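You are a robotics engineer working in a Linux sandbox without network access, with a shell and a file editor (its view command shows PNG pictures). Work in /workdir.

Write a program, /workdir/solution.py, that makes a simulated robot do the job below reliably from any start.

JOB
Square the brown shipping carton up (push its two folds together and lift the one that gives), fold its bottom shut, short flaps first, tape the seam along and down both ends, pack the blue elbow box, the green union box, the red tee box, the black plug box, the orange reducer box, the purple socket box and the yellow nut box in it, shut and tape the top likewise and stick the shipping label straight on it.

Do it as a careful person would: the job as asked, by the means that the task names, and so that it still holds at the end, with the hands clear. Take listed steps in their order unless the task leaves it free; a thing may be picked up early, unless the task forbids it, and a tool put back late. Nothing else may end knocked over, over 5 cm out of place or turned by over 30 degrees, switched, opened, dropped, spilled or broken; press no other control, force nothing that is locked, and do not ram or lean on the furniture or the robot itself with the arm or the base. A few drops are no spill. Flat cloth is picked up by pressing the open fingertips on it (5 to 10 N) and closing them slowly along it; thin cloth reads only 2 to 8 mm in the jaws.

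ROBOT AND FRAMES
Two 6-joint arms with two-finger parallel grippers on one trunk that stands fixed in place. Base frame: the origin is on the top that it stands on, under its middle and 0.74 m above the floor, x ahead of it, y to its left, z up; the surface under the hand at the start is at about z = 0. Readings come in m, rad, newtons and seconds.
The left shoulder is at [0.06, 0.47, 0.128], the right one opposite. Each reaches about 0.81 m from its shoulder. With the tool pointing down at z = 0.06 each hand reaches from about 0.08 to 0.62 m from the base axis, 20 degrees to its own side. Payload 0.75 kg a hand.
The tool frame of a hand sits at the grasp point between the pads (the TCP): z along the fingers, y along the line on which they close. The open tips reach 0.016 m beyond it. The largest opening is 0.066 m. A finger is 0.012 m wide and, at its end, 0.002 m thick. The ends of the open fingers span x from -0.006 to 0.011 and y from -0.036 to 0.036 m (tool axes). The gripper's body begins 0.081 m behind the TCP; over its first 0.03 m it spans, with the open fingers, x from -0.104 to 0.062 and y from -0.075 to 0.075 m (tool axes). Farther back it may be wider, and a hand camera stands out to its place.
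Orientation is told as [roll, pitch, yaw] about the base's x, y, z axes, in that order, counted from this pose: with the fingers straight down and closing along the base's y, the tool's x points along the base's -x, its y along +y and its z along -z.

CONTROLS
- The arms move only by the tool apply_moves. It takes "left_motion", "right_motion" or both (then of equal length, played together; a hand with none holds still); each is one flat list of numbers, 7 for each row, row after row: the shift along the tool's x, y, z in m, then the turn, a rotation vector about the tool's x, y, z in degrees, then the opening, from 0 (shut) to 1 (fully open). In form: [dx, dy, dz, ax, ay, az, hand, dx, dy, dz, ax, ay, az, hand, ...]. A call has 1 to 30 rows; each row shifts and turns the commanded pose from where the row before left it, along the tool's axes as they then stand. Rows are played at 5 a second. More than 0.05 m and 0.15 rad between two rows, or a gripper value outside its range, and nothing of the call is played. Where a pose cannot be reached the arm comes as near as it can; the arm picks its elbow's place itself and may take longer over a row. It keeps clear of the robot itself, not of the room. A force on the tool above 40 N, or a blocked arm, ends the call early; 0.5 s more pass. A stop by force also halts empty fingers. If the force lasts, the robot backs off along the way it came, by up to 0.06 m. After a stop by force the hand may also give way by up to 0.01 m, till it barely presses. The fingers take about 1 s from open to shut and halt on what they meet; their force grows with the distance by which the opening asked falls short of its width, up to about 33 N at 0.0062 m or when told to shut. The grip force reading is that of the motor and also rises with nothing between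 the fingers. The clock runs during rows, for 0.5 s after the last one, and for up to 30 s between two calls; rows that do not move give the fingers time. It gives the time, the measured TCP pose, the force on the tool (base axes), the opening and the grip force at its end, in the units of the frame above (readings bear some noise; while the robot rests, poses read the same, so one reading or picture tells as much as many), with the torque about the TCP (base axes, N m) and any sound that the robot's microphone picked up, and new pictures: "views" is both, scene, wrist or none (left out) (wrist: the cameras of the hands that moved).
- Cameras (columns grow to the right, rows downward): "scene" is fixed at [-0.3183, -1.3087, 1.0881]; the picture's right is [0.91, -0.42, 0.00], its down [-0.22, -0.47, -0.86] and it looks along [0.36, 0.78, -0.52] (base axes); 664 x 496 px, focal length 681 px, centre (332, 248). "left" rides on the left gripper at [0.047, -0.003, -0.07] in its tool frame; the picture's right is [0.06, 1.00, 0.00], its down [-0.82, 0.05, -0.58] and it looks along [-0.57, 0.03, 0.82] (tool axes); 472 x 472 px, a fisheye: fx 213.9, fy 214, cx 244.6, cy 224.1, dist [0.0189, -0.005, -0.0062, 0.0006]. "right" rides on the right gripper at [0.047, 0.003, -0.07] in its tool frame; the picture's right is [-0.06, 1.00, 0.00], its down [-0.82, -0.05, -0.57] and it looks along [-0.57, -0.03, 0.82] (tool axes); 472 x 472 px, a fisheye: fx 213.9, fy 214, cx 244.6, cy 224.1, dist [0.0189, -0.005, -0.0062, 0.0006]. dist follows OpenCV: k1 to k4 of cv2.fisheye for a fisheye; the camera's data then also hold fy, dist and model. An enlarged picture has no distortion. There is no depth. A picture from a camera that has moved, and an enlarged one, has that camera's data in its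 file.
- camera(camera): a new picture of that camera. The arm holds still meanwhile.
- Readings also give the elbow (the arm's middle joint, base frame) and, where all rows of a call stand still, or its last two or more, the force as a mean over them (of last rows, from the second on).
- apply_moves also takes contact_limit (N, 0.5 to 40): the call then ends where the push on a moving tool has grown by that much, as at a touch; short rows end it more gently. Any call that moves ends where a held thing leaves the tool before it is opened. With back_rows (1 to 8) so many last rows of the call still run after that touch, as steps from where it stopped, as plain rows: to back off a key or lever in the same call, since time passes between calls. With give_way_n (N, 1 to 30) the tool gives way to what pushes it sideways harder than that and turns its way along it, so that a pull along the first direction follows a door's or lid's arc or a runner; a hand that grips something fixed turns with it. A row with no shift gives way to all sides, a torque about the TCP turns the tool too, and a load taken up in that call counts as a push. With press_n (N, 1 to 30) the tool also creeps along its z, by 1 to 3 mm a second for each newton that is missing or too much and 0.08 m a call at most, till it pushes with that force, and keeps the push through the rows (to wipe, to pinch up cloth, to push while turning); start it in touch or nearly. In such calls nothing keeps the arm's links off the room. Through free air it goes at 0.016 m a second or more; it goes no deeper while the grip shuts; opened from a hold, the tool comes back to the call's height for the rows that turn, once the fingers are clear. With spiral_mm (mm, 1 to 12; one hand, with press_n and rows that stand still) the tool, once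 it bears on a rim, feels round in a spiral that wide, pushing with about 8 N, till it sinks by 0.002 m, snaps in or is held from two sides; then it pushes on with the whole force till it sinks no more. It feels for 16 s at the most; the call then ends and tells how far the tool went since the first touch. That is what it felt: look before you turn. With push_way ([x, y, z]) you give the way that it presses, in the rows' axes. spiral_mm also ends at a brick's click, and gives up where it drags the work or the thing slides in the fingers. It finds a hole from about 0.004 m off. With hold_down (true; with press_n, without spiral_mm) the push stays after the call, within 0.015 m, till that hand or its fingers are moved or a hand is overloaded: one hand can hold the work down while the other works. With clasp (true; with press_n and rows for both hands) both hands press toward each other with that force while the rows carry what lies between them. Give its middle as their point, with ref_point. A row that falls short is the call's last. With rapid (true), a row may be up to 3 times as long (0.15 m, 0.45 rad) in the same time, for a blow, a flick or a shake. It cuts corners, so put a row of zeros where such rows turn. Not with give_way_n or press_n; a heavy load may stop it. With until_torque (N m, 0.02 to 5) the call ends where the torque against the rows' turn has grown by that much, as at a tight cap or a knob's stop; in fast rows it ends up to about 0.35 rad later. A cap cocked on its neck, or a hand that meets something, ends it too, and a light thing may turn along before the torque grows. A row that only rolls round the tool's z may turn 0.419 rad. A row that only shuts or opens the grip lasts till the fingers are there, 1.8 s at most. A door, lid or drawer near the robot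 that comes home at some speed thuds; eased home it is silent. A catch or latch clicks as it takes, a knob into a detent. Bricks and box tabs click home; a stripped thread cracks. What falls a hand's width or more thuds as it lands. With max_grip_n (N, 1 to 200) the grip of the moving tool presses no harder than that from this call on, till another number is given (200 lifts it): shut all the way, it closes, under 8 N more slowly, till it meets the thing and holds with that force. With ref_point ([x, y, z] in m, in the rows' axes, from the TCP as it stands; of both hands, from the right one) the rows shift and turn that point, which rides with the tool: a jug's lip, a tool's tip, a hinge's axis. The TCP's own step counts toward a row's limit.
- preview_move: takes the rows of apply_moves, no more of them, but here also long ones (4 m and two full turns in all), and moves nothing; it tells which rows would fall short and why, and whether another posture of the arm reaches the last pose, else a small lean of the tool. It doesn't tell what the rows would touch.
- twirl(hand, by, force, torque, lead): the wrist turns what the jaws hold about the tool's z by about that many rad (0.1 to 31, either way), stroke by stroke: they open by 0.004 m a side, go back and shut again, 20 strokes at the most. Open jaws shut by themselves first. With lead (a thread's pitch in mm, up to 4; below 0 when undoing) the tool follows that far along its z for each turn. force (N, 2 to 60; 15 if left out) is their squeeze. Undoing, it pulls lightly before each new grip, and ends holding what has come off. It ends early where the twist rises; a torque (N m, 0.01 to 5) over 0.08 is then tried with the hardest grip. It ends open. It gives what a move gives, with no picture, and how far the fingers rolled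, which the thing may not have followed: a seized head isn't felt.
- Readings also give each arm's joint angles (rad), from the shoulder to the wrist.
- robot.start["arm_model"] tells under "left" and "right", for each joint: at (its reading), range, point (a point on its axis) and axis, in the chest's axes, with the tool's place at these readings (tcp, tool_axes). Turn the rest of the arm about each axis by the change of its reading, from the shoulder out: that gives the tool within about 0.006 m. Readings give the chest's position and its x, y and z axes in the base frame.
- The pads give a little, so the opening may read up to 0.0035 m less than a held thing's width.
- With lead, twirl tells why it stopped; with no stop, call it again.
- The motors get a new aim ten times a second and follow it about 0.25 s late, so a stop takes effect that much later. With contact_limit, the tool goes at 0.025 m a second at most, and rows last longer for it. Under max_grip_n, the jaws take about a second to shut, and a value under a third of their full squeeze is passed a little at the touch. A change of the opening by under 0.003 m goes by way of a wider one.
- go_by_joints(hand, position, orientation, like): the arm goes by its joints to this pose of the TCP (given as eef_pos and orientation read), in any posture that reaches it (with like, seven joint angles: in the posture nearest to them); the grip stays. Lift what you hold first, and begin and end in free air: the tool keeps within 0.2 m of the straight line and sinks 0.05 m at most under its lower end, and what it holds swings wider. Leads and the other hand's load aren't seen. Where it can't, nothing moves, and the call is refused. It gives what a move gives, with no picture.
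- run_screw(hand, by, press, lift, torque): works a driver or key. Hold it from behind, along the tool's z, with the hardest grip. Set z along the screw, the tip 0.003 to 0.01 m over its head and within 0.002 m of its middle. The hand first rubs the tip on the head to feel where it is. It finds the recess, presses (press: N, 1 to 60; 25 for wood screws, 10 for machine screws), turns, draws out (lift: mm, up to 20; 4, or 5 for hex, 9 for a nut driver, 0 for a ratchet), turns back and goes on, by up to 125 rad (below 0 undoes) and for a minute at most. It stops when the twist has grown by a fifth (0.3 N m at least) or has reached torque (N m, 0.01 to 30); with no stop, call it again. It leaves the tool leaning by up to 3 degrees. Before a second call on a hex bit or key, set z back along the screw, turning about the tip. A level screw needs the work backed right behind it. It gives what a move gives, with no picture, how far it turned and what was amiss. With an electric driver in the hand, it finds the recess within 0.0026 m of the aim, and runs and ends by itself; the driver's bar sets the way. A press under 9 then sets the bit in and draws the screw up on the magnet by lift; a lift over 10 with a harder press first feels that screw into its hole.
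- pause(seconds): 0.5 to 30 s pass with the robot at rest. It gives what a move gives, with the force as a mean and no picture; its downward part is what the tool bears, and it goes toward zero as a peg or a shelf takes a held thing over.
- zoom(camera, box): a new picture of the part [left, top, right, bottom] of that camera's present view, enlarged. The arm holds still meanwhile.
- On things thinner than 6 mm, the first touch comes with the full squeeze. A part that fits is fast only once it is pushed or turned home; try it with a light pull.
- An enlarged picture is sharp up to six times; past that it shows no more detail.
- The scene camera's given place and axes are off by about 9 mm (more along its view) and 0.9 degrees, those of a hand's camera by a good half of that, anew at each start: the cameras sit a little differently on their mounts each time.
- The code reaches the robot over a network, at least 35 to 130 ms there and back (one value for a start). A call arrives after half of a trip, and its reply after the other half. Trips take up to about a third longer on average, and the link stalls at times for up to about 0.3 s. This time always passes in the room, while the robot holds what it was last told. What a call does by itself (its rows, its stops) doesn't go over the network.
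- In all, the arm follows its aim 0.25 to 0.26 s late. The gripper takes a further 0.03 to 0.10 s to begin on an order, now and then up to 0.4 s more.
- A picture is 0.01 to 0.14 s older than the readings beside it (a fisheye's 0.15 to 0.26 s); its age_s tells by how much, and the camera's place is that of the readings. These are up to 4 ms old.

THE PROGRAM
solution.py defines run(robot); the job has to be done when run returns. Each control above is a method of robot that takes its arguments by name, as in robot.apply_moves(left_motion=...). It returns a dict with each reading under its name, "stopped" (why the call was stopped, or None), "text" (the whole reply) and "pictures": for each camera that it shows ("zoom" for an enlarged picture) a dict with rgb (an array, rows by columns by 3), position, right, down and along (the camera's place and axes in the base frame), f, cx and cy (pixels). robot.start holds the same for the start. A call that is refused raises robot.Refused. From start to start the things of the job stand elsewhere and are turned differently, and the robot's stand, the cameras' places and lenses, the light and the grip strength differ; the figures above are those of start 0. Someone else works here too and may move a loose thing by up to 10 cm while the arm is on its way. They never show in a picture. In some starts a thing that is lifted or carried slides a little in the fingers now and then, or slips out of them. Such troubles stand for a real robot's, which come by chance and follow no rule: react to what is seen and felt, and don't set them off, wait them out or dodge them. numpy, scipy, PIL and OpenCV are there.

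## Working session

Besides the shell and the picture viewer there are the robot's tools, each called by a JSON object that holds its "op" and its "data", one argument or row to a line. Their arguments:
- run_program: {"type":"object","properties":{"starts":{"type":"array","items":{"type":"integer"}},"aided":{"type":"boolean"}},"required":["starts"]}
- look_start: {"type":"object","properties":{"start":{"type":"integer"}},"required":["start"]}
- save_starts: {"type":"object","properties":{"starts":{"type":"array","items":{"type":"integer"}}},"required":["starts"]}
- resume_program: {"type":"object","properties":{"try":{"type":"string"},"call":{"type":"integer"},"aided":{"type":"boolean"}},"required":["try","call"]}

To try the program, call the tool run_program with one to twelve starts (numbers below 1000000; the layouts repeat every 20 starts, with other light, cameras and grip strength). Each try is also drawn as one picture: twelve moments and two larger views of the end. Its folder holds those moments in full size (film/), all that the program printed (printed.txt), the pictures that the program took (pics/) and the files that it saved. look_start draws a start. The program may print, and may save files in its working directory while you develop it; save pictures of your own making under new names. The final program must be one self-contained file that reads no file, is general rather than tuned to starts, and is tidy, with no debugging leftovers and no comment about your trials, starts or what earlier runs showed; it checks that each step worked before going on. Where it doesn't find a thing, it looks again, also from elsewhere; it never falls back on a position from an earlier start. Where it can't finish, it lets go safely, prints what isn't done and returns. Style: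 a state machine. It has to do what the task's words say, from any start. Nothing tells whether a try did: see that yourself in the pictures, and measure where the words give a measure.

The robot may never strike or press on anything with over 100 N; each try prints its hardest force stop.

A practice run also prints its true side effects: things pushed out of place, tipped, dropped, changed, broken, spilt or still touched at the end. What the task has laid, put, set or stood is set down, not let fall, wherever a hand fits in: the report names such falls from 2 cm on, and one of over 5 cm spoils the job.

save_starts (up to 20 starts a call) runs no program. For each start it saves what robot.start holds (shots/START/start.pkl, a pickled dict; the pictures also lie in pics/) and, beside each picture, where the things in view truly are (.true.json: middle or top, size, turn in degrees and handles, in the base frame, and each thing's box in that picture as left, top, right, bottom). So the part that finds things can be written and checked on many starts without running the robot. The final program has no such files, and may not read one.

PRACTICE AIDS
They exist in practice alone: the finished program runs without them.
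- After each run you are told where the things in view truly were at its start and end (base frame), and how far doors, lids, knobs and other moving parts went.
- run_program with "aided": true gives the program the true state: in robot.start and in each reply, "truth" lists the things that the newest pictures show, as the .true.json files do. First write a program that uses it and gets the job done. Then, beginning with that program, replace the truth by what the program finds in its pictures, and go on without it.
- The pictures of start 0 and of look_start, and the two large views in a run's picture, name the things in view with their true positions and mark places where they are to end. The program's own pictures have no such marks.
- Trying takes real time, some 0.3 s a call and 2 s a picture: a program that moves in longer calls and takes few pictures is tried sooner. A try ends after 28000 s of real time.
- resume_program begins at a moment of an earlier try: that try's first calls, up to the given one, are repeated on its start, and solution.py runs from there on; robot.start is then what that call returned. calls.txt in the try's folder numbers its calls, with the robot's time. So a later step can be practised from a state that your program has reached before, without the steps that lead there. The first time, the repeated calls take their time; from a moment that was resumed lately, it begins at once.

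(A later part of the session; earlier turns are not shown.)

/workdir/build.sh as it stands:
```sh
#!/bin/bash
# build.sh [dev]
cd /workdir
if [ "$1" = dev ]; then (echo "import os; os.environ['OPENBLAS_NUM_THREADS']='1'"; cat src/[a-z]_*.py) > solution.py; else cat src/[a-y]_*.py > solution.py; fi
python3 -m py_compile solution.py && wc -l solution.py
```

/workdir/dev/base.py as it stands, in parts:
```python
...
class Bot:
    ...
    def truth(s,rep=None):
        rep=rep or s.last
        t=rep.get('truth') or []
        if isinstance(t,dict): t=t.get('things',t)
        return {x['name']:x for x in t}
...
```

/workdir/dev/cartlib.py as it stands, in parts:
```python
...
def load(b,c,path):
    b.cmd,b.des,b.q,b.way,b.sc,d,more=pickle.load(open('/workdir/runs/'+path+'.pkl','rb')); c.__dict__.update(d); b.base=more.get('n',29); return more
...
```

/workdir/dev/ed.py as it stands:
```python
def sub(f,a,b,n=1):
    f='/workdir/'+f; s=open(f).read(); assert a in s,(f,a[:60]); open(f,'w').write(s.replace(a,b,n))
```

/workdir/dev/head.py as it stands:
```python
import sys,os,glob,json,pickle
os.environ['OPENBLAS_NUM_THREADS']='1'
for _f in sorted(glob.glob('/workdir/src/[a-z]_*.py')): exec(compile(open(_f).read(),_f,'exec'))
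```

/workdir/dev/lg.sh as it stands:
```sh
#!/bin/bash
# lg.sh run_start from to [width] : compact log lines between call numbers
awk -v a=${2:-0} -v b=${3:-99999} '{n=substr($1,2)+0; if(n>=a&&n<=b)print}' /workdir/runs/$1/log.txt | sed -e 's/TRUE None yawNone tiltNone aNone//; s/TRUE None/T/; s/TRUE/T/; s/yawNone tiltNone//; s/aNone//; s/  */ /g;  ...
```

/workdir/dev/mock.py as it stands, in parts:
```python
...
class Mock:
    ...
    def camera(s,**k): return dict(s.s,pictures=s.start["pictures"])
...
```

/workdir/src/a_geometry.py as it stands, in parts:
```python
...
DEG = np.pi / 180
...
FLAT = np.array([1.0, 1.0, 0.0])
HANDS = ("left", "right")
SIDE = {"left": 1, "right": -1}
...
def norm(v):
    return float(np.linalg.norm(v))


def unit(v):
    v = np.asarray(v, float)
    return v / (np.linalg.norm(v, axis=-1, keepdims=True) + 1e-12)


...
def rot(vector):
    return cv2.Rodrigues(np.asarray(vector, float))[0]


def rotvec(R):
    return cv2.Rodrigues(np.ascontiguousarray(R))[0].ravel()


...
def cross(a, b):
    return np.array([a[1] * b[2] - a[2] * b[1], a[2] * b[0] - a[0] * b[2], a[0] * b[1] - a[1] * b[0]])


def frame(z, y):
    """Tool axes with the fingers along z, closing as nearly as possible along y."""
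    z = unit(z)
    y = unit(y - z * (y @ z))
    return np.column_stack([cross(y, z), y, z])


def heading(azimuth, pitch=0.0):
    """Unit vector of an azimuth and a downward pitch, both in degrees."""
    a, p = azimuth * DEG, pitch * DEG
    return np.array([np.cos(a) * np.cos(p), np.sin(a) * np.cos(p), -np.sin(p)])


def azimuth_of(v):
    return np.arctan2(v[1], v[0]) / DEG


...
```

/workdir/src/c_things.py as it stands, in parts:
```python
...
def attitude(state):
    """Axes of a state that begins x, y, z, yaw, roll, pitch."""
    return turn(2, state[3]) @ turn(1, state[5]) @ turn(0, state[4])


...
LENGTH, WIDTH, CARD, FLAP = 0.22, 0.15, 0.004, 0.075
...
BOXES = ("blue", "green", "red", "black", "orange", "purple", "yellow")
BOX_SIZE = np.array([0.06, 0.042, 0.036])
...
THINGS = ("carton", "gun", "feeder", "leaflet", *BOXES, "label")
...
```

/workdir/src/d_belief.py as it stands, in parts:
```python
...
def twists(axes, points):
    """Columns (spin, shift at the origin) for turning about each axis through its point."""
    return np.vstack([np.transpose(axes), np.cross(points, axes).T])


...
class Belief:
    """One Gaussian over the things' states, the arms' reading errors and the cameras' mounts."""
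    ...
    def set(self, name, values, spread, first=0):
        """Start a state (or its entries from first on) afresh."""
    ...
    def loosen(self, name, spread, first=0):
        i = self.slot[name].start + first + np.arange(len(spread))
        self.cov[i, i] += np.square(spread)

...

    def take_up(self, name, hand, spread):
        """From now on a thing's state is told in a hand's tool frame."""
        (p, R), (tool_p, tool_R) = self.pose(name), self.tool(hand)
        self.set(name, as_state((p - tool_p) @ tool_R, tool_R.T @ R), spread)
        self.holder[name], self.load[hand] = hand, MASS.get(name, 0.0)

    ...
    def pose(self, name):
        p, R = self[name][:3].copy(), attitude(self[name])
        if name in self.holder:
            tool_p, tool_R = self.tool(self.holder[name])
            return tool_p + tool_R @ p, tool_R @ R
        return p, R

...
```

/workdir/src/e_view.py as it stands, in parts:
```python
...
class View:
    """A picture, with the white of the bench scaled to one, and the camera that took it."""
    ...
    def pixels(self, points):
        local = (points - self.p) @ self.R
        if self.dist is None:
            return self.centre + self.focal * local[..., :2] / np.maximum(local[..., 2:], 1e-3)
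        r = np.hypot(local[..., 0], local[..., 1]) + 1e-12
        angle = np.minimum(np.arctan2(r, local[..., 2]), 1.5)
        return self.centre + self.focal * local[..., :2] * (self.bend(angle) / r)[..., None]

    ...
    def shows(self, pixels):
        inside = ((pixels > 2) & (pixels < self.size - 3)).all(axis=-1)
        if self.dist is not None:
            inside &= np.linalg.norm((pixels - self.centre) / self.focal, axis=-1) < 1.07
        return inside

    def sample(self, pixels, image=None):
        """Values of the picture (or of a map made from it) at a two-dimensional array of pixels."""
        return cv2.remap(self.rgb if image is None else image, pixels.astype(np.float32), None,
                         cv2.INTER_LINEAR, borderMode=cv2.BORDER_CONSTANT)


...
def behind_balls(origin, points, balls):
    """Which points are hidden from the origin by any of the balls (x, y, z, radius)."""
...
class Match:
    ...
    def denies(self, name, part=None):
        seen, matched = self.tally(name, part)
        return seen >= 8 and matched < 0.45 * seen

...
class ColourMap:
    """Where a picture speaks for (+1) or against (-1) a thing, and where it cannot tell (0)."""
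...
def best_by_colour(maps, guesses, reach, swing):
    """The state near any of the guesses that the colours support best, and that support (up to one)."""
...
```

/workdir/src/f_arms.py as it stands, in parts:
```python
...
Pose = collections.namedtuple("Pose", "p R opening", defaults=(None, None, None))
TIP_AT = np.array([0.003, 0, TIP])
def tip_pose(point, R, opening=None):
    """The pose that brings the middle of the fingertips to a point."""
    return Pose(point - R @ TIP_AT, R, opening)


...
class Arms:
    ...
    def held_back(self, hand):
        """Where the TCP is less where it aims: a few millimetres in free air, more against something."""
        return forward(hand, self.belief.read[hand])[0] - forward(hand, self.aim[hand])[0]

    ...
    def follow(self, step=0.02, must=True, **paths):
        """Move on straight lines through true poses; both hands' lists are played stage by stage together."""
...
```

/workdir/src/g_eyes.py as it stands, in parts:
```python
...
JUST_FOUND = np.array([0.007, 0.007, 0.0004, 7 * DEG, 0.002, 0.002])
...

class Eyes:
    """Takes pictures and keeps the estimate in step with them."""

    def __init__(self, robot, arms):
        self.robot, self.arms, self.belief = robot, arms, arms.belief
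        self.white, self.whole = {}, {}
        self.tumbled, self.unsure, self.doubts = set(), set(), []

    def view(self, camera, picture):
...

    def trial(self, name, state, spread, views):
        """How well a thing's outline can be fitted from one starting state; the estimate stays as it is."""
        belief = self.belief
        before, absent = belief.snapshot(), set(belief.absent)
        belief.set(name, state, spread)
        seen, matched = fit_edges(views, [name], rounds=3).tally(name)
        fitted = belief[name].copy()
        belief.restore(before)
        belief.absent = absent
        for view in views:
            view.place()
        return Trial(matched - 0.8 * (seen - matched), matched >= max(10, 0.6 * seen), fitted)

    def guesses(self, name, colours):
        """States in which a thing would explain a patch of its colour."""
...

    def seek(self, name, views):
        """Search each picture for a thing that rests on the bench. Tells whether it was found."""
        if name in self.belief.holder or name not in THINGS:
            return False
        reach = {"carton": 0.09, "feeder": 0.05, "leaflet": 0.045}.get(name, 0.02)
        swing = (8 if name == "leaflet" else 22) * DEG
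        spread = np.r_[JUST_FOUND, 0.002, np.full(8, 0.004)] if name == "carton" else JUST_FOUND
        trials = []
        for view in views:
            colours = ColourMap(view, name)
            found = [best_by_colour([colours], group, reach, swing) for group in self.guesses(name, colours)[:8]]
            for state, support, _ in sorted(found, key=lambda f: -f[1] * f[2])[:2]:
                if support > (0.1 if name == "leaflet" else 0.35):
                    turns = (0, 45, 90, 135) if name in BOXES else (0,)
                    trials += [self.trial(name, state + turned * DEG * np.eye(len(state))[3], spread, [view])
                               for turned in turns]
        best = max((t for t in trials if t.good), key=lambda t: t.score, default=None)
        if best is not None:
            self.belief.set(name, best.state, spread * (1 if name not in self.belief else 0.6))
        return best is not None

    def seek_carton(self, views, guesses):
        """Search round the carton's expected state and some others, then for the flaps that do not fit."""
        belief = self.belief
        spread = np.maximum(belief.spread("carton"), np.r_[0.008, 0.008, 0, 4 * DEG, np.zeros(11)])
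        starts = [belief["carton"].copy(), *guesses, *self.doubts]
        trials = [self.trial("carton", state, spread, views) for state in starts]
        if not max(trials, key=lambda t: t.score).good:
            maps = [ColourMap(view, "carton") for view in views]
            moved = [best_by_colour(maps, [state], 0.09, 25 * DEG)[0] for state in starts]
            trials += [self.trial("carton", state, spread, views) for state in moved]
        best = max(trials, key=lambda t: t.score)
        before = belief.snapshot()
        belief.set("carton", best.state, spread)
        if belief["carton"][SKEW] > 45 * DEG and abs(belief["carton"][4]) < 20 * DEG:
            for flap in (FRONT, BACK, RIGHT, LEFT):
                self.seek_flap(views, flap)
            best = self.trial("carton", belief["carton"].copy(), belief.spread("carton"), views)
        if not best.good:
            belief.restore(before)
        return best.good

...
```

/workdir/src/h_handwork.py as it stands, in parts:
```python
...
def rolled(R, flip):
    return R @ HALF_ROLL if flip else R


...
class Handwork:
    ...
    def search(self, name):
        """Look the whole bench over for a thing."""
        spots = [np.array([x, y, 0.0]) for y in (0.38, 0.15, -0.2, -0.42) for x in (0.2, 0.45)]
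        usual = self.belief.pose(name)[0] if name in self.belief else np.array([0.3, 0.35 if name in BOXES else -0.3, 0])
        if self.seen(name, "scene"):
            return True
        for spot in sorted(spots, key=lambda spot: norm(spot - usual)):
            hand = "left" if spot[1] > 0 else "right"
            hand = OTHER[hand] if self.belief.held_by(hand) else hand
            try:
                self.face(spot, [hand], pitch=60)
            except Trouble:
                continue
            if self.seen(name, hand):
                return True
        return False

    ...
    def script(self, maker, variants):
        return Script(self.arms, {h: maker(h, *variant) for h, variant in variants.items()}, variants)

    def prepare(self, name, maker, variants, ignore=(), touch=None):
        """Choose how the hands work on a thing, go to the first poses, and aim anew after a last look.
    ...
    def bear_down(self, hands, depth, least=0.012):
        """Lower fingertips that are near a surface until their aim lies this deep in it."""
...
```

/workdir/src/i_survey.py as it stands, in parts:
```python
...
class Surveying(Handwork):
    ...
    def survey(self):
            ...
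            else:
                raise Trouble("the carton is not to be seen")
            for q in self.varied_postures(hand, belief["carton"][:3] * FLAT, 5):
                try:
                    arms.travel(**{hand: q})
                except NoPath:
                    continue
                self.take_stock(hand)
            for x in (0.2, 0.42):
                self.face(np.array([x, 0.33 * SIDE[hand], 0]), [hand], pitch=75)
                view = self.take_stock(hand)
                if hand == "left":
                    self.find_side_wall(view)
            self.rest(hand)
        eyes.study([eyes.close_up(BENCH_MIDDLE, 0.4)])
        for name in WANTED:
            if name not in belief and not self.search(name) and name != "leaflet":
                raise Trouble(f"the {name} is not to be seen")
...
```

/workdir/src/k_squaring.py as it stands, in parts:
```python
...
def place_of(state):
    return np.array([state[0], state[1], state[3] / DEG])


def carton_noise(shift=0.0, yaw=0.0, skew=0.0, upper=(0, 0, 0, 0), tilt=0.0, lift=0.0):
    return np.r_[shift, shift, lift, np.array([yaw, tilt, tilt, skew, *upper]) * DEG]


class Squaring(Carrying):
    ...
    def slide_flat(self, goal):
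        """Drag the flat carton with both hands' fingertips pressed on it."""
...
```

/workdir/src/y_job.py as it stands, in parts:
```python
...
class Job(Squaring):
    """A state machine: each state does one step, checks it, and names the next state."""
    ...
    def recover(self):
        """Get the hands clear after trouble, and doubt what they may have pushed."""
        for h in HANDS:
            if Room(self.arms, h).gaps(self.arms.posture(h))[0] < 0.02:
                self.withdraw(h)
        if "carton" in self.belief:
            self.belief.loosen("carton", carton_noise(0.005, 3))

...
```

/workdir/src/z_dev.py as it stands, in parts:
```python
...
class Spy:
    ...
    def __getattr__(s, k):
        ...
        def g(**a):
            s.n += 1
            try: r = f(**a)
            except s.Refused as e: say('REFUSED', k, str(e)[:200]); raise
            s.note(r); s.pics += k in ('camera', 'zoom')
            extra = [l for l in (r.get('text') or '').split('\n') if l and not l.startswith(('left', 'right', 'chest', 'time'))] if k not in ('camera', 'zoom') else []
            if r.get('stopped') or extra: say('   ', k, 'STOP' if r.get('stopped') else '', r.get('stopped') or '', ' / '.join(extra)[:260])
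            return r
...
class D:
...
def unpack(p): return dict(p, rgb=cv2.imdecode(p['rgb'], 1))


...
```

View /workdir/tmp/m1.png

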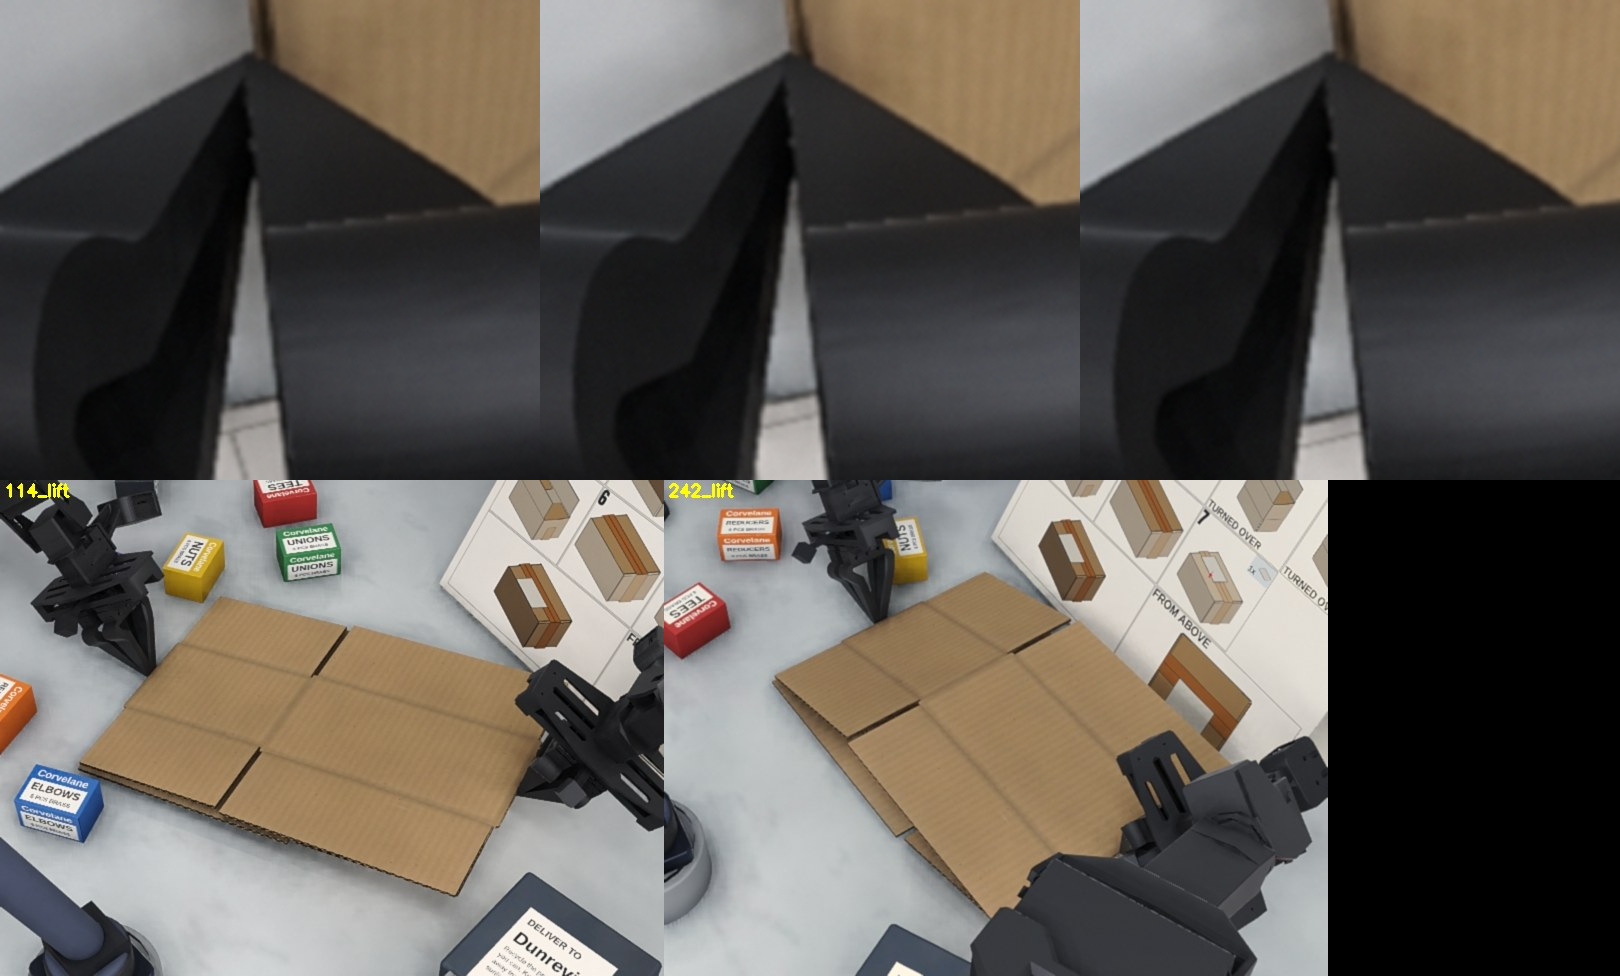

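```bash
cd /workdir; dev/lg.sh 059_start1 0 62 150| grep -v " go " | head -50; echo; dev/lg.sh 059_start4 0 300 120 | grep -i "bla\|=====" | head -24
```

```text
#0 t0 ===== survey cpu 1 pics 0 real 0
#5 t7 found carton [223 -6 7] [-86. 90. 0.]
#5 t7 found gun [373 -477 29] [-2. 0. -0.]
#5 t7 found feeder [349 -289 36] [-75. 0. 0.]
#5 t7 found leaflet [491 -36 0] [-5. -0. 30.]
#5 t7 found blue [328 240 18] [90. 0. 0.]
#5 t7 found green [498 264 18] [-11. -0. -0.]
#5 t7 found black [424 335 18] [12. -0. 0.]
#5 t7 found yellow [334 384 18] [58. 0. 0.]
#7 t12 look l 0.5s car 102/103 gun 25/33[31,-6,0] blu 16/17[31,3,0] UNSURE ['green']
#9 t20 look l 0.6s car 96/96 blu 16/20[32,3,0] gre 8/12[37,5,0] yel 10/14[34,7,0] UNSURE ['black', 'green']
#9 t20 found red [210 287 18] [114. 0. -0.]
#11 t28 look l 0.1s car 92/96 gun 13/23[37,-6,0] blu 14/16[27,2,0] red 11/15[42,9,0] UNSURE ['black', 'green']
#14 t41 found red [209 287 18] [113. -0. -0.]
#14 t41 look l 0.5s car 88/89 gun 9/17[36,-5,0] blu 11/12[27,2,0] red 10/10[27,3,0] UNSURE ['black', 'green']
#16 t48 look l 0.1s car 101/103 gun 13/22[36,-5,0] fee 24/37 UNSURE ['black', 'green']
#18 t53 look l 0.1s car 90/95 gun 13/23[37,-5,0] blu 12/15[27,3,0] red 11/17[27,2,0] UNSURE ['black', 'green']
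#18 t53 found black [55 19 18] [246. -0. 0.]
#20 t60 look l 0.1s car 50/51 gun 9/13[37,-5,0] blu 13/17[27,2,0] red 20/20[27,3,0] yel 19/22[27,3,0] UNSURE ['black', 'green']
#20 t60 wall [0.665 0.585]
#22 t63 look l 0.1s car 34/39 blu 19/20[27,2,0] gre 17/18[28,4,0] yel 24/24[27,3,0] UNSURE ['black']
#22 t63 found black [411 338 18] [123. -0. 0.]
#22 t63 wall [0.665 0.59 ]
#25 t68 look r 0.1s car 79/87 blu 13/15[26,2,0] gre 9/14[27,2,0] red 11/13[26,3,0] bla 10/14[27,5,0] yel 9/12[27,3,0] 
#27 t73 found blue [352 241 18] [91. -0. -0.]
#27 t73 found red [245 298 18] [106. -0. -0.]
#27 t73 found black [36 33 18] [79. 0. 0.]
#27 t73 look r 1.5s car 80/84 blu 10/14[52,9,0] red 11/13[54,12,0] bla 10/10[-353,-298,0] UNSURE ['green', 'leaflet', 'yellow']
#27 t73 found green [517 268 18] [184. -0. 0.]
#27 t73 found yellow [353 397 18] [237. -0. 0.]
#29 t80 look r 0.4s car 74/84 blu 12/15[48,5,0] gre 5/8[68,17,0] red 10/14[50,12,0] yel 7/10[57,11,0] UNSURE ['black', 'green', 'leaflet', 'yellow']
#32 t89 found green [506 255 18] [167. -0. 0.]
#32 t89 look r 0.3s car 78/79 blu 16/20[47,5,0] gre 10/14[50,-1,0] red 11/12[48,12,0] yel 11/13[54,12,0] UNSURE ['black']
#35 t100 look r 0.1s car 74/84 lea 20/35 blu 7/10[45,4,0] red 12/14[47,11,0] yel 9/12[52,10,0] UNSURE ['black']
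#38 t109 look r 0.1s car 50/50 blu 8/12[45,4,0] red 11/13[46,12,0] yel 7/10[52,10,0] UNSURE ['black']
#40 t115 look r 0.1s car 44/47 gun 41/47[23,-1,0] gre 5/8[47,-1,0] UNSURE ['black']
#42 t118 look r 0.1s car 44/44 gun 49/75[22,0,0] UNSURE ['black']
#44 t120 look s 0.1s car 58/63 gun 52/74[27,-1,0] blu 12/17[42,4,0] gre 14/18[43,-1,0] red 15/20[44,8,0] yel 14/16[48,7,0] UNSURE ['black']
#51 t130 found orange [110 305 18] [56. 0. -0.]
#51 t130 found black [424 336 18] [121. -0. 0.]
#51 t130 look l 0.7s car 88/90 gun 17/25[27,-1,0] blu 24/24[40,3,0] gre 14/16[43,1,0] red 20/24[41,7,0] bla 13/18[45,3,0] ora 15/15[40,8,0] yel 10/10[
#58 t142 found purple [98 207 18] [82. 0. 0.]
#58 t142 look l 0.2s car 84/84 gun 18/25[26,-1,0] blu 23/24[39,3,0] gre 14/16[43,1,0] red 19/24[40,6,0] bla 13/18[44,3,0] ora 16/17[39,7,0] pur 21/22[
#58 t142 ===== make_room cpu 21 pics 26 real 177
#61 t146 found purple [104 213 18] [83. -0. 0.]
#61 t146 look ls 0.8s car 133/148 gun 8/14[26,-2,0] blu 83/85[39,3,0] gre 79/80[42,1,0] red 80/80[40,7,0] bla 46/63[43,3,0] pur 12/34[38,9,0] yel 42/4
#61 t146 carton [220 -4 6] [-87 90 0] sk2 up[0 0 0 0] | T yaw-86.0 tilt0 a2 
#62 t149 down l[2 2 0] w66 T yaw-86.0 tilt0 a2 

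#0 t0 ===== survey cpu 1 pics 0 real 0
#64 t136 TROUBLE survey:1742 < do_survey:2156 :: the black is not to be seen
#64 t136 ===== survey cpu 15 pics 27 real 168
#83 t183 found black [50 335 18] [1. 0. -0.]
#91 t199 look r 0.3s car 78/91 blu 6/8[-15,10,0] red 6/8[-16,8,1] pur 7/11[-15,11,0] yel 10/13[-13,10,0] UNSURE ['black'
#96 t211 look r 0.2s car 83/87 blu 8/8[-15,10,0] pur 8/11[-14,10,0] yel 10/12[-13,10,0] UNSURE ['black']
#98 t214 look r 0.1s car 107/109 UNSURE ['black']
#101 t226 look r 0.1s car 84/87 pur 5/8[-14,10,0] yel 10/12[-13,9,0] UNSURE ['black']
#103 t232 look r 0.1s car 42/43 pur 6/8[-14,10,0] UNSURE ['black']
#105 t235 look r 0.1s car 38/38 gun 56/81 UNSURE ['black']
#107 t237 found black [421 -209 18] [13. 0. -0.]
#107 t237 look s 0.5s car 115/115 gun 26/39 blu 12/16[-15,10,0] gre 12/18[-17,9,0] red 15/20[-15,8,0] bla 9/11[,359,-537
#107 t237 ===== make_room cpu 23 pics 45 real 295
#110 t242 look ls 0.5s car 109/114 fee 11/21 UNSURE ['black']
#113 t243 look ls 0.6s car 104/112 fee 11/20 UNSURE ['black']
#133 t269 look ls 0.7s car 56/59 gun 28/45 UNSURE ['black']
#153 t297 look ls 0.8s car 62/63 UNSURE ['black']
#170 t319 TROUBLE inspect:1584 < pick_box:1810 < clear_boxes:1907 < make_room:2023 < do_make_room:2160 :: the black is n
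#170 t319 ===== make_room cpu 34 pics 80 real 425
#173 t325 look ls 0.9s car 60/62 UNSURE ['black', 'feeder']
#176 t327 look ls 0.5s car 60/63 fee 8/17 UNSURE ['black', 'feeder']
#196 t354 look ls 0.8s car 55/58 gun 30/45 UNSURE ['black']
#216 t382 look ls 0.7s car 68/69 gun 25/37 UNSURE ['black']
#233 t403 found black [50 370 21] [-12. 90. 0.]
```

```bash
cd /workdir; cat >> dev/head.py <<'E'
def replay(run,n):
    """belief, views, truth of a saved look"""
    bd,vs,a,k,(tum,uns,dou),truth=pickle.load(open(f'/workdir/runs/{run}/looks/{n:03d}.pkl','rb'))
    b=Belief(); b.__dict__.update(bd); views=[View(unpack(p),c,b,balls,w) for c,p,balls,w in vs]
    e=Eyes.__new__(Eyes); e.belief=b; e.tumbled,e.unsure,e.doubts=tum,uns,dou; return e,views,truth,k
def looks(run): return sorted(int(os.path.basename(f)[:3]) for f in glob.glob(f'/workdir/runs/{run}/looks/*.pkl'))
def sheet(ims,cols,path='/workdir/tmp/m1.png'):
    h=max(i.shape[0] for i in ims); w=max(i.shape[1] for i in ims); out=np.zeros((h*((len(ims)+cols-1)//cols),w*cols,3),'u1')
    for k,i in enumerate(ims): out[k//cols*h:k//cols*h+i.shape[0],k%cols*w:k%cols*w+i.shape[1]]=i
    cv2.imwrite(path,out[...,::-1])
def crop(v,P,r=0.07,n=160,text=''):
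    u=v.pixels(np.array(P,float)); s=v.focal[0]*r/norm(P-v.p); g=np.stack(np.meshgrid(np.linspace(-s,s,n),np.linspace(-s,s,n)),-1)+u
    im=np.ascontiguousarray(np.clip(v.sample(g)*205,0,255).astype('u1')); cv2.putText(im,text,(2,12),0,0.45,(255,255,0),1); return im
E
cat > tmp/t.py <<'E'
exec(open('/workdir/dev/head.py').read())
ims=[]
for run,P,hi in (('059_start4',(0.05,0.337,0.018),240),('059_start1',(0.42,0.337,0.018),64),('059_start7',(0.40,0.503,0.018),60)):
    c=0
    for n in looks(run):
        if n>hi: break
        e,vs,T,k=replay(run,n)
        for v in vs:
            if v.shows(v.pixels(np.array(P))) and not behind_balls(v.p,np.array([P]),v.balls)[0] and c<(16 if '4' in run else 8): ims.append(crop(v,np.array(P),text='%s %d%s'%(run[-1],n,v.camera[0]))); c+=1
sheet(ims,8)
E
python3 tmp/t.py
```

```text
(no output)
```

View /workdir/tmp/m1.png

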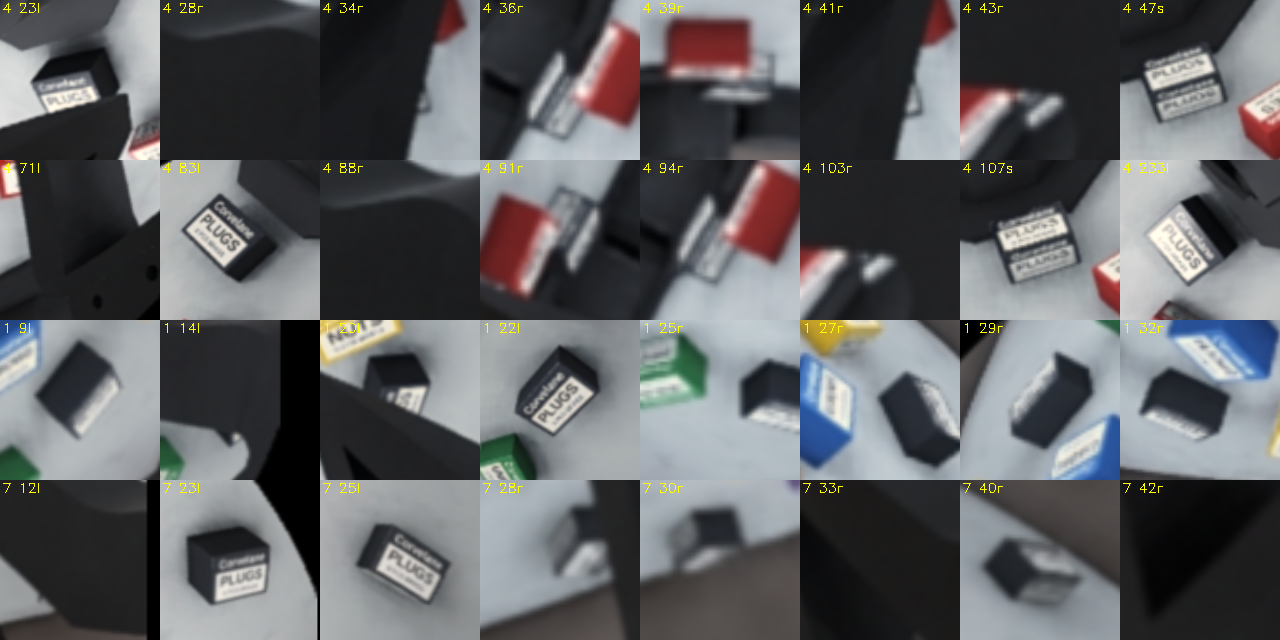

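```bash
cd /workdir; grep -l "overfold\|def L(t)" dev/e*.py; cat dev/e12.py | head -30; cut -c1-150 runs/028_start4/log.txt | head -30; cut -c1-150 runs/032_start4/log.txt | head -24
```

```text
dev/e10.py
dev/e11.py
dev/e12.py
dev/e15.py
dev/e7.py
def run(robot):
    b=Bot2(robot); c=Carton(b)
    u,B,RL,RR,arc=square(b,c)
    T0=b.pose('left')[0]+0.016*RL[:,2]; r=(B-T0)@u; top=48
    def L(t): return (tip(T0+r*(1-np.cos(t*D))*u+r*np.sin(t*D)*Z,RL),)
    for hold in (0,30,0):
        b.mv(left=[L(t) for t in np.linspace(5,top,10)],step=0.012); c.log('over')
        if hold: b.last=robot.pause(seconds=hold); c.log('held')
        b.mv(left=[L(t) for t in np.linspace(top,0,10)],step=0.012)
        p=b.des['right'][0]; b.mv(right=[(p+0.06*u,)],step=0.015); c.log('free','scene')
        b.mv(right=[(p,)],step=0.015)
    b.mv(right=[(b.des['right'][0]+0.08*u,)],left=[(b.des['left'][0]-0.04*u+0.1*Z,)],step=0.015); c.log('free','scene')
    b.hop('right',np.array([0.3,-0.33,0.25]),R0)
    standup(b,c); save(b,c,'up')
    m=c.mid(); e1=unit(c.R[:,0]*[1,1,0]); E={h:End(m,e1,h,0.174,45) for h in SIDE}
    def short(h,f,off=0.005,up=0): s,z=arcpt(f,0.058,off); return E[h].pose((s,0.077-0.012,z+up),0,0.0)
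    b.mv(left=[(None,None,0)],right=[(None,None,0)])
    for h in SIDE:
        mg,E[h].F,q=best(h,[p[:2] for p in [short(h,0,0.04,0.035),short(h,0),short(h,90)]]); b.hop(h,*short(h,0,0.04,0.035)[:2],q)
    b.mv(**{h:[short(h,0,0.04)] for h in SIDE})
    for hold in (0,30,0):
        for fs in ((0,),(15,30),(45,60),(75,),(92,),(105,)):
            b.mv(**{h:[short(h,f) for f in fs] for h in SIDE},step=0.01); c.log(fs[-1],'scene' if fs[-1] in(30,105) and not hold else None)
        if hold: b.last=robot.pause(seconds=hold); c.log('held')
        for fs in ((90,75,60),(45,30,15,0)):
            b.mv(**{h:[short(h,f) for f in fs] for h in SIDE},step=0.01); c.log('back%d'%fs[-1])
pop #11 mid [316  -8  17] u-83/-0 v [0.99 0.12 0.  ] a10  | l[-1  1  3] F[-2  9 17] r[  5 -12  -4] F[  1 -14  -9] 
up #12 mid [309  51  79] u-83/-0 v [ 0.99  0.13 -0.  ] a81  | l[-1  1  3] F[-3  8 16] r[ 6 -2  8] F[ -6 -11   3] 
over #13 mid [313  17 158] u-84/-47 v [0.99 0.1  0.  ] a130  | l[ 2  3 -2] F[-7 12 -5] r[3 0 7] F[-4 -8  3] 
free #16 mid [309  39  74] u-84/-0 v [0.99 0.11 0.  ] a70  | l[1 2 0] F[ 1  1 10] r[-2  0  0] F[10 10  0] 
over #18 mid [313  18 158] u-85/-47 v [ 1.    0.09 -0.  ] a130  | l[ 2  3 -2] F[-6 12 -5] r[1 2 7] F[-4 -8  5] 
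held #19 mid [314  17 159] u-84/-48 v [ 1.   0.1 -0. ] a133  | l[ 2 -1  0] F[-2  5  1] r[2 4 7] F[-2 -3  7] 
free #22 mid [311  46  77] u-84/0 v [ 0.99  0.11 -0.  ] a76  | l[2 1 0] F[-2  3 12] r[ 0  0 -1] F[10  9 -1] 
over #24 mid [314  17 158] u-85/-47 v [ 0.99  0.11 -0.02] a132  | l[ 0  1 -1] F[-8 10 -5] r[1 1 2] F[-6 -7  0] 
free #27 mid [311  52  79] u-84/-0 v [ 0.99  0.11 -0.  ] a88  | l[2 1 0] F[-1  1 11] r[-1  0  0] F[10 10 -1] 
free #30 mid [311  52  79] u-84/-0 v [ 0.99  0.11 -0.  ] a88  | l[ 1  2 -1] F[-1 -1 -8] r[-1 -1  0] F[12  9 -2] 
margin 0.6359806416574343 1.0 [-1.7934 -0.0029  2.47    1.8457  1.1794 -0.9184]
pinch #35 mid [308  44  78] u-82/-0 v [0.99 0.14 0.  ] a83 bB-2 | l[ 1 -2  3] F[1 5 4] r[ 1 -1  3] F[ 5  4 -1] 
hang #37 mid [295  -5 143] u-59/-2 v [-0.    0.05 -1.  ] a85 bB-1 | l[ 1  1 -3] F[  9 -14   3] r[ 1 -1  4] F[ 4  3 -1] 
down #38 mid [297  -6 129] u-59/-1 v [-0.01  0.02 -1.  ] a84  | l[3 1 3] F[ 2 -2 10] r[ 1 -1  4] F[5 3 1] 
stands #40 mid [296  -5 127] u-59/-0 v [ 0.  0. -1.] a84  | l[ 1 -1 -1] F[ 0 -1 -8] r[ 1 -1  4] F[4 3 0] 
SAVED up 39
0 #45 mid [298 -11 127] u-58/0 v [-0. -0. -1.] a84 lB5 rB4 | l[15 -6 -1] F[-6 11 -4] r[ 1 -2 -3] F[15  5  2] 
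30 #47 mid [303 -17 128] u-57/1 v [ 0.01 -0.01 -1.  ] a90 lB28 rB28 | l[15 -6 -2] F[-8 13 -3] r[ 6 -6 -3] F[ 4 -4  5] 
60 #48 mid [304 -16 126] u-56/-0 v [-0. -0. -1.] a91 lB59 rB52 | l[17 -6 -1] F[-8 14 -1] r[ 5 -4  0] F[ 6 -2  7] 
75 #49 mid [304 -16 126] u-56/0 v [ 0. -0. -1.] a91 lB75 rB65 | l[17 -6  0] F[-2  1  7] r[ 4 -3  1] F[ 5 -2  7] 
92 #50 mid [304 -16 126] u-56/0 v [-0. -0. -1.] a91 lB87 rB80 | l[18 -6  6] F[-2  1 14] r[ 3 -2  2] F[5 0 8] 
105 #52 mid [305 -16 126] u-56/0 v [ 0.  0. -1.] a91 lB88 rB90 | l[19 -7 18] F[-2 -3 24] r[2 0 4] F[ 4  0 10] 
back60 #53 mid [304 -15 127] u-56/0 v [ 0.  0. -1.] a91 lB61 rB55 | l[17 -6 -3] F[ 1  0 -8] r[ 2 -2 -1] F[ 0  1 -7] 
back0 #54 mid [304 -16 127] u-56/0 v [-0. -0. -1.] a91 lB49 rB45 | l[17 -7 -4] F[  7 -12   3] r[ 0  0 -1] F[ 3  2 -6] 
0 #55 mid [304 -16 127] u-56/0 v [-0. -0. -1.] a91 lB49 rB45 | l[17 -7 -4] F[  6 -12   2] r[ 1 -1  0] F[ 6  5 -4] 
30 #56 mid [304 -16 127] u-56/0 v [-0. -0. -1.] a91 lB49 rB45 | l[17 -7 -2] F[-5 11 -4] r[ 0  0 -1] F[3 1 5] 
60 #57 mid [304 -15 127] u-56/0 v [ 0.  0. -1.] a90 lB60 rB54 | l[18 -6 -2] F[-5 12 -3] r[ 1 -1  0] F[4 0 6] 
75 #58 mid [304 -16 126] u-56/0 v [ 0. -0. -1.] a90 lB76 rB67 | l[19 -5  0] F[ 1 -2  8] r[ 0 -1  1] F[3 1 6] 
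92 #59 mid [305 -16 126] u-55/-0 v [-0. -0. -1.] a90 lB89 rB82 | l[19 -5  4] F[ 0  0 12] r[1 0 1] F[3 0 8] 
105 #60 mid [306 -14 126] u-55/-0 v [-0. -0. -1.] a89 lB107 rB84 | l[19 -6  1] F[ 1 -1  8] r[ 3  2 11] F[10  7 18] 
pop #11 mid [317  -8  17] u-83/-0 v [0.99 0.12 0.01] a10  | l[0 1 3] F[-2  9 17] r[  5 -12  -5] F[  1 -15  -8] 
up #12 mid [310  52  79] u-83/-1 v [0.99 0.12 0.  ] a81  | l[0 1 3] F[-3  8 16] r[ 6 -2  8] F[ -5 -10   3] 
over #14 mid [314  15 160] u-84/-49 v [ 1.   0.1 -0. ] a133  | l[2 0 1] F[-1  3  2] r[3 2 7] F[ 0 -3  7] 
free #17 mid [310  46  76] u-84/0 v [0.99 0.11 0.  ] a76  | l[ 1  0 -2] F[-8  8 -6] r[-2 -1 -1] F[ 8  6 -3] 
margin 0.3828960548823952 1.0 [-1.7732  0.0668  2.4074  1.8712  1.1714 -0.9313]
hop #20 mid [310  46  76] u-84/0 v [0.99 0.11 0.  ] a76  | l[ 1  1 -1] F[ 1 -2  6] r[ 1 -1  2] F[ 2  2 -5] 
in #21 mid [310  46  77] u-84/0 v [0.99 0.11 0.  ] a76  | l[ 0  0 -1] F[-2 11  2] r[ 1 -1  3] F[ 3  3 -4] 
pinch 0.0032 #22 mid [309  45  76] u-84/0 v [0.99 0.11 0.01] a75 bB-2 | l[ 0 -3  3] F[1 5 4] r[ 1 -1  3] F[ 3  2 -3] 
hang #24 mid [302  -5 137] u-59/0 v [ 0.08  0.04 -1.  ] a80 bB-4 | l[ 2 -1 -1] F[ 5 -7  5] r[ 1 -1  4] F[ 4  2 -2] 
down #25 mid [301  -5 128] u-57/1 v [ 0.02 -0.   -1.  ] a77 bB-1 | l[4 2 5] F[ 3 -2 12] r[ 1 -1  4] F[ 4  2 -1] 
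stands #27 mid [303  -4 127] u-55/-0 v [ 0.  0. -1.] a77  | l[ 0  1 -2] F[ 0 -2 -8] r[ 1 -1  5] F[4 3 0] 
SAVED up 26
left 0.07788646135480726
right 0.39999999999999997
30 #32 mid [298 -16 127] u-50/0 v [-0. -0. -1.] a83 lB21 rB24 | l[-2  0  1] F[-9 13 -3] r[ 6 -5 -2] F[17  7  5] 
60 #33 mid [299 -17 126] u-50/-0 v [-0.  0. -1.] a84 bB-3 fB-3 lB46 rB47 | l[-1 -1  5] F[-10  13  -1] r[ 6 -6  1] F[ 5 -3  9] 
92 #35 mid [302 -16 126] u-50/-0 v [ 0.  0. -1.] a86 bB-4 fB-2 lB68 rB73 | l[ 3  0 18] F[-3  5 25] r[ 4 -3  7] F[ 3 -4 13] 
back #36 mid [299 -16 127] u-50/0 v [ 0.  0. -1.] a87 lB33 rB35 | l[-1  1 -2] F[  6 -12   4] r[ 1 -1  0] F[-10  -5  -6] 
SAVED short 35
left 0.056550668409215694 1.0
right 0.39999999999999997 1.0
pre #41 mid [299 -16 127] u-50/0 v [ 0.  0. -1.] a87 lB33 rB35 | l[-1  0 -1] F[ 5 -9  2] r[ 0 -1 -2] F[14  9  3] 
65 #42 mid [301 -18 126] u-50/-0 v [-0.  0. -1.] a86 lB54 rB53 | l[ 0 -1  6] F[-5  8  3] r[1 0 1] F[4 0 7] 
95 #44 mid [302 -18 126] u-51/0 v [ 0. -0. -1.] a87 lB90 rB84 | l[2 0 6] F[ 0 -4  9] r[-1  0  3] F[3 1 8] 
```

```bash
cd /workdir; python3 - <<'E'
exec(open('/workdir/dev/ed.py').read())
sub('src/d_belief.py','''    def take_up(self''','''    def tie(self, name, eye, twists):
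        """A thing found on the bench in one picture is off by as much as that picture's camera."""
        p, i = self[name][:3], self.slot[name].start + np.arange(4)
        shift, sight = np.cross(twists[:3].T, p).T + twists[3:], p - eye
        G = np.vstack([shift - np.outer(sight / min(sight[2], -0.3 * norm(sight)), shift[2]), twists[2]]) * [[1], [1], [0], [1]]
        shared = G @ self.cov
        self.cov[i, :] += shared
        self.cov[:, i] += shared.T
        self.cov[np.ix_(i, i)] += shared @ G.T

    def take_up(self''')
sub('src/e_view.py','return seen >= 8 and matched < 0.45 * seen','return seen >= 14 and matched < 0.45 * seen')
s=open('/workdir/src/g_eyes.py').read()
a=s.index('    def seek(self'); b=s.index('    def seek_carton')
s=s[:a]+'''    def seek(self, name, views):
        """Search each picture for a thing that rests on the bench. Tells whether it was found."""
        belief = self.belief
        if name in belief.holder or name not in THINGS:
            return False
        reach = {"carton": 0.09, "feeder": 0.05, "leaflet": 0.045}.get(name, 0.02)
        swing = (8 if name == "leaflet" else 22) * DEG
        spread = np.r_[JUST_FOUND, 0.002, np.full(8, 0.004)] if name == "carton" else JUST_FOUND
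        anywhere = name not in belief or name in self.unsure or name in self.tumbled
        trials = []
        for view in views:
            colours = ColourMap(view, name)
            groups = [group for group in self.guesses(name, colours) if anywhere or norm(group[0][:2] - belief[name][:2]) < 0.18]
            found = [best_by_colour([colours], group, reach, swing) for group in groups[:8]]
            for state, support, _ in sorted(found, key=lambda f: -f[1] * f[2])[:3 if name == "black" else 2]:
                if support > (0.1 if name == "leaflet" else 0.35):
                    for turned in (0, 45, 90, 135) if name in BOXES else (0,):
                        trial = self.trial(name, state + turned * DEG * np.eye(len(state))[3], spread, [view], tied=True)
                        if trial.good and (name != "black" or shows_label(view, trial.state)):
                            trials.append((trial, view))
        if trials:
            best, view = max(trials, key=lambda pair: pair[0].score)
            belief.set(name, best.state, spread)
            belief.tie(name, view.p, view.twists())
        return bool(trials)

'''+s[b:]
s=s.replace('''    def trial(self, name, state, spread, views):''','''    def trial(self, name, state, spread, views, tied=False):''')
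s=s.replace('''        belief.set(name, state, spread)
        seen, matched''','''        belief.set(name, state, spread)
        if tied:
            belief.tie(name, views[0].p, views[0].twists())
        seen, matched''')
s=s.replace('''class Eyes:''','''def shows_label(view, state):
    """Whether a box in this state would have a white label on a face that the camera sees."""
    R, steps = attitude(state), np.linspace(-0.7, 0.7, 6)
    eye = (view.p - state[:3]) @ R
    for axis in np.flatnonzero(np.abs(unit(eye)) > 0.3):
        face = np.insert(list(itertools.product(steps, steps)), axis, np.sign(eye[axis]), axis=1)
        brightness = view.sample(view.pixels(state[:3] + face * BOX_SIZE / 2 @ R.T)[None]).min(axis=2)
        if (brightness > 0.55).mean() > 0.3:
            return True
    return False


class Eyes:''')
open('/workdir/src/g_eyes.py','w').write(s)
sub('src/i_survey.py','''            for x in (0.2, 0.42):
                self.face(np.array([x, 0.33 * SIDE[hand], 0]), [hand], pitch=75)''','''            for x, y in ((0.1, 0.26), (0.25, 0.36), (0.44, 0.33))[hand == "right":]:
                self.face(np.array([x, y * SIDE[hand], 0]), [hand], pitch=75)''')
sub('src/h_handwork.py','for x in (0.2, 0.45)]','for x in (0.08, 0.25, 0.48)]')
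sub('src/z_dev.py',"if l and not l.startswith(('left', 'right', 'chest', 'time'))]","if l and not l.startswith(('left', 'right', 'chest', 'time', 'stops so far', 'hardest press'))]")
E
cat > dev/extra.py <<'E'
def wall_angle():
    T=[(t['n'],180-t['now'] if 'back' in n else t['now']) for n,t in D.spy.truth.items() if n.endswith('wall')]
    return round(max(T)[1],1)
def exp_maker(job,hand,flip,mode,pitch,height=0,bench=0,push=0.012):
    state=job.belief['carton']; u=heading(state[3]/DEG)
    fold=state[:3]*FLAT-SIDE[hand]*(LENGTH+WIDTH)/2*u+bench*Z; v=u*SIDE[hand]
    R=rolled(frame(heading(azimuth_of(v),pitch),u if mode=='y' else cross(Z,u)),flip)
    at=lambda s,z:tip_pose(fold+s*v+z*Z,R,0.0)
    g=-0.008 if mode=='y' else -0.012
    if hand=='left': return {'hover':[at(g-0.004,0.07)],'down':[at(g,0.02),at(g,0.001 if mode=='y' else 0.003)]}
    e=0 if mode=='y' else -0.004
    return {'hover':[at(-0.025,0.07)],'down':[at(-0.025,0.02),at(-0.025,0.001 if mode=='y' else 0.003)],'up':[at(-0.025,height+0.003),at(-0.025,height)],'push':[at(e+push,height)],'l1':[at(e+push+0.003,height+0.012)],'l2':[at(e+push+0.006,height+0.025)],'l3':[at(e+push+0.01,height+0.045)],'back':[at(e+push,height+0.01),at(e,height+0.002),at(-0.025,height+0.002)]}
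def do_square(job):
    arms=job.arms; rng=np.random.default_rng(D.start); out=open('exp.txt','w'); home=place_of(job.belief['carton'])
    for k in rng.permutation(4):
        L=[('y',55),('y',47),('x',66),('x',57)][k]
        for j in rng.permutation(3):
            Rm=[('y',55),('y',47),('x',55)][j]
            try:
                if norm(place_of(job.belief['carton'])[:2]-home[:2])>0.025: job.slide_flat(home)
                var={'left':[(0,f,*L) for f in (False,True)],'right':[(0,f,*Rm) for f in (False,True)]}
                sc=job.prepare('carton',lambda h,*v:exp_maker(job,h,*v),var); sc.run('down'); job.bear_down(HANDS,0.002)
                bench={h:(arms.pose(h).p+arms.pose(h).R@TIP_AT+arms.held_back(h))[2] for h in HANDS}; res=[]
                for H in rng.permutation((0.003,0.005,0.007,0.009) if Rm[0]=='y' else (0.0,0.002,0.004,0.006)):
                    s2=job.script(lambda h,*v:exp_maker(job,h,*v,H,bench[h]) if h=='right' else {},sc.variants); a0=wall_angle(); got='-'
                    s2.run('up')
                    for st in ('push','l1','l2','l3'):
                        s2.run(st,step=0.005); f=norm(arms.held_back('right')[:2])
                        if wall_angle()>a0+1.5: got=st; break
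                    res.append('h%d a%.1f %s/%.1f f%d'%(H*1000,a0,got,wall_angle(),f*1000)); s2.run('back',step=0.008)
                    if wall_angle()>2.4:
                        p=arms.pose('right'); st=job.belief['carton']; Dp=st[:3]*FLAT-0.0*heading(st[3]/DEG); Rv=rot(0.5*rotvec(frame(-Z,p.R[:,1]*FLAT)@p.R.T))@p.R
                        arms.follow(step=0.03,right=[Pose(p.p+0.05*Z),tip_pose(Dp+0.05*Z,Rv)]); arms.follow(step=0.01,right=[tip_pose(Dp+(bench['right']+0.003)*Z,Rv)]); arms.follow(step=0.03,right=[tip_pose(Dp+0.05*Z,Rv),Pose(p.p+0.05*Z,p.R),p])
                print(L,Rm,sorted(res),file=out,flush=True)
                arms.follow(**{h:[Pose(arms.pose(h).p+0.06*Z)] for h in HANDS}); job.belief.loosen('carton',carton_noise(0.008,2))
            except Trouble as t: print(L,Rm,'T',str(t)[:60],file=out,flush=True); job.recover()
    return 'done'
Job.do_square=do_square
E
echo '{"truth":0,"snap":[]}' > tmp/cfg.json; ./build.sh dev
```

```text
2393 solution.py
```

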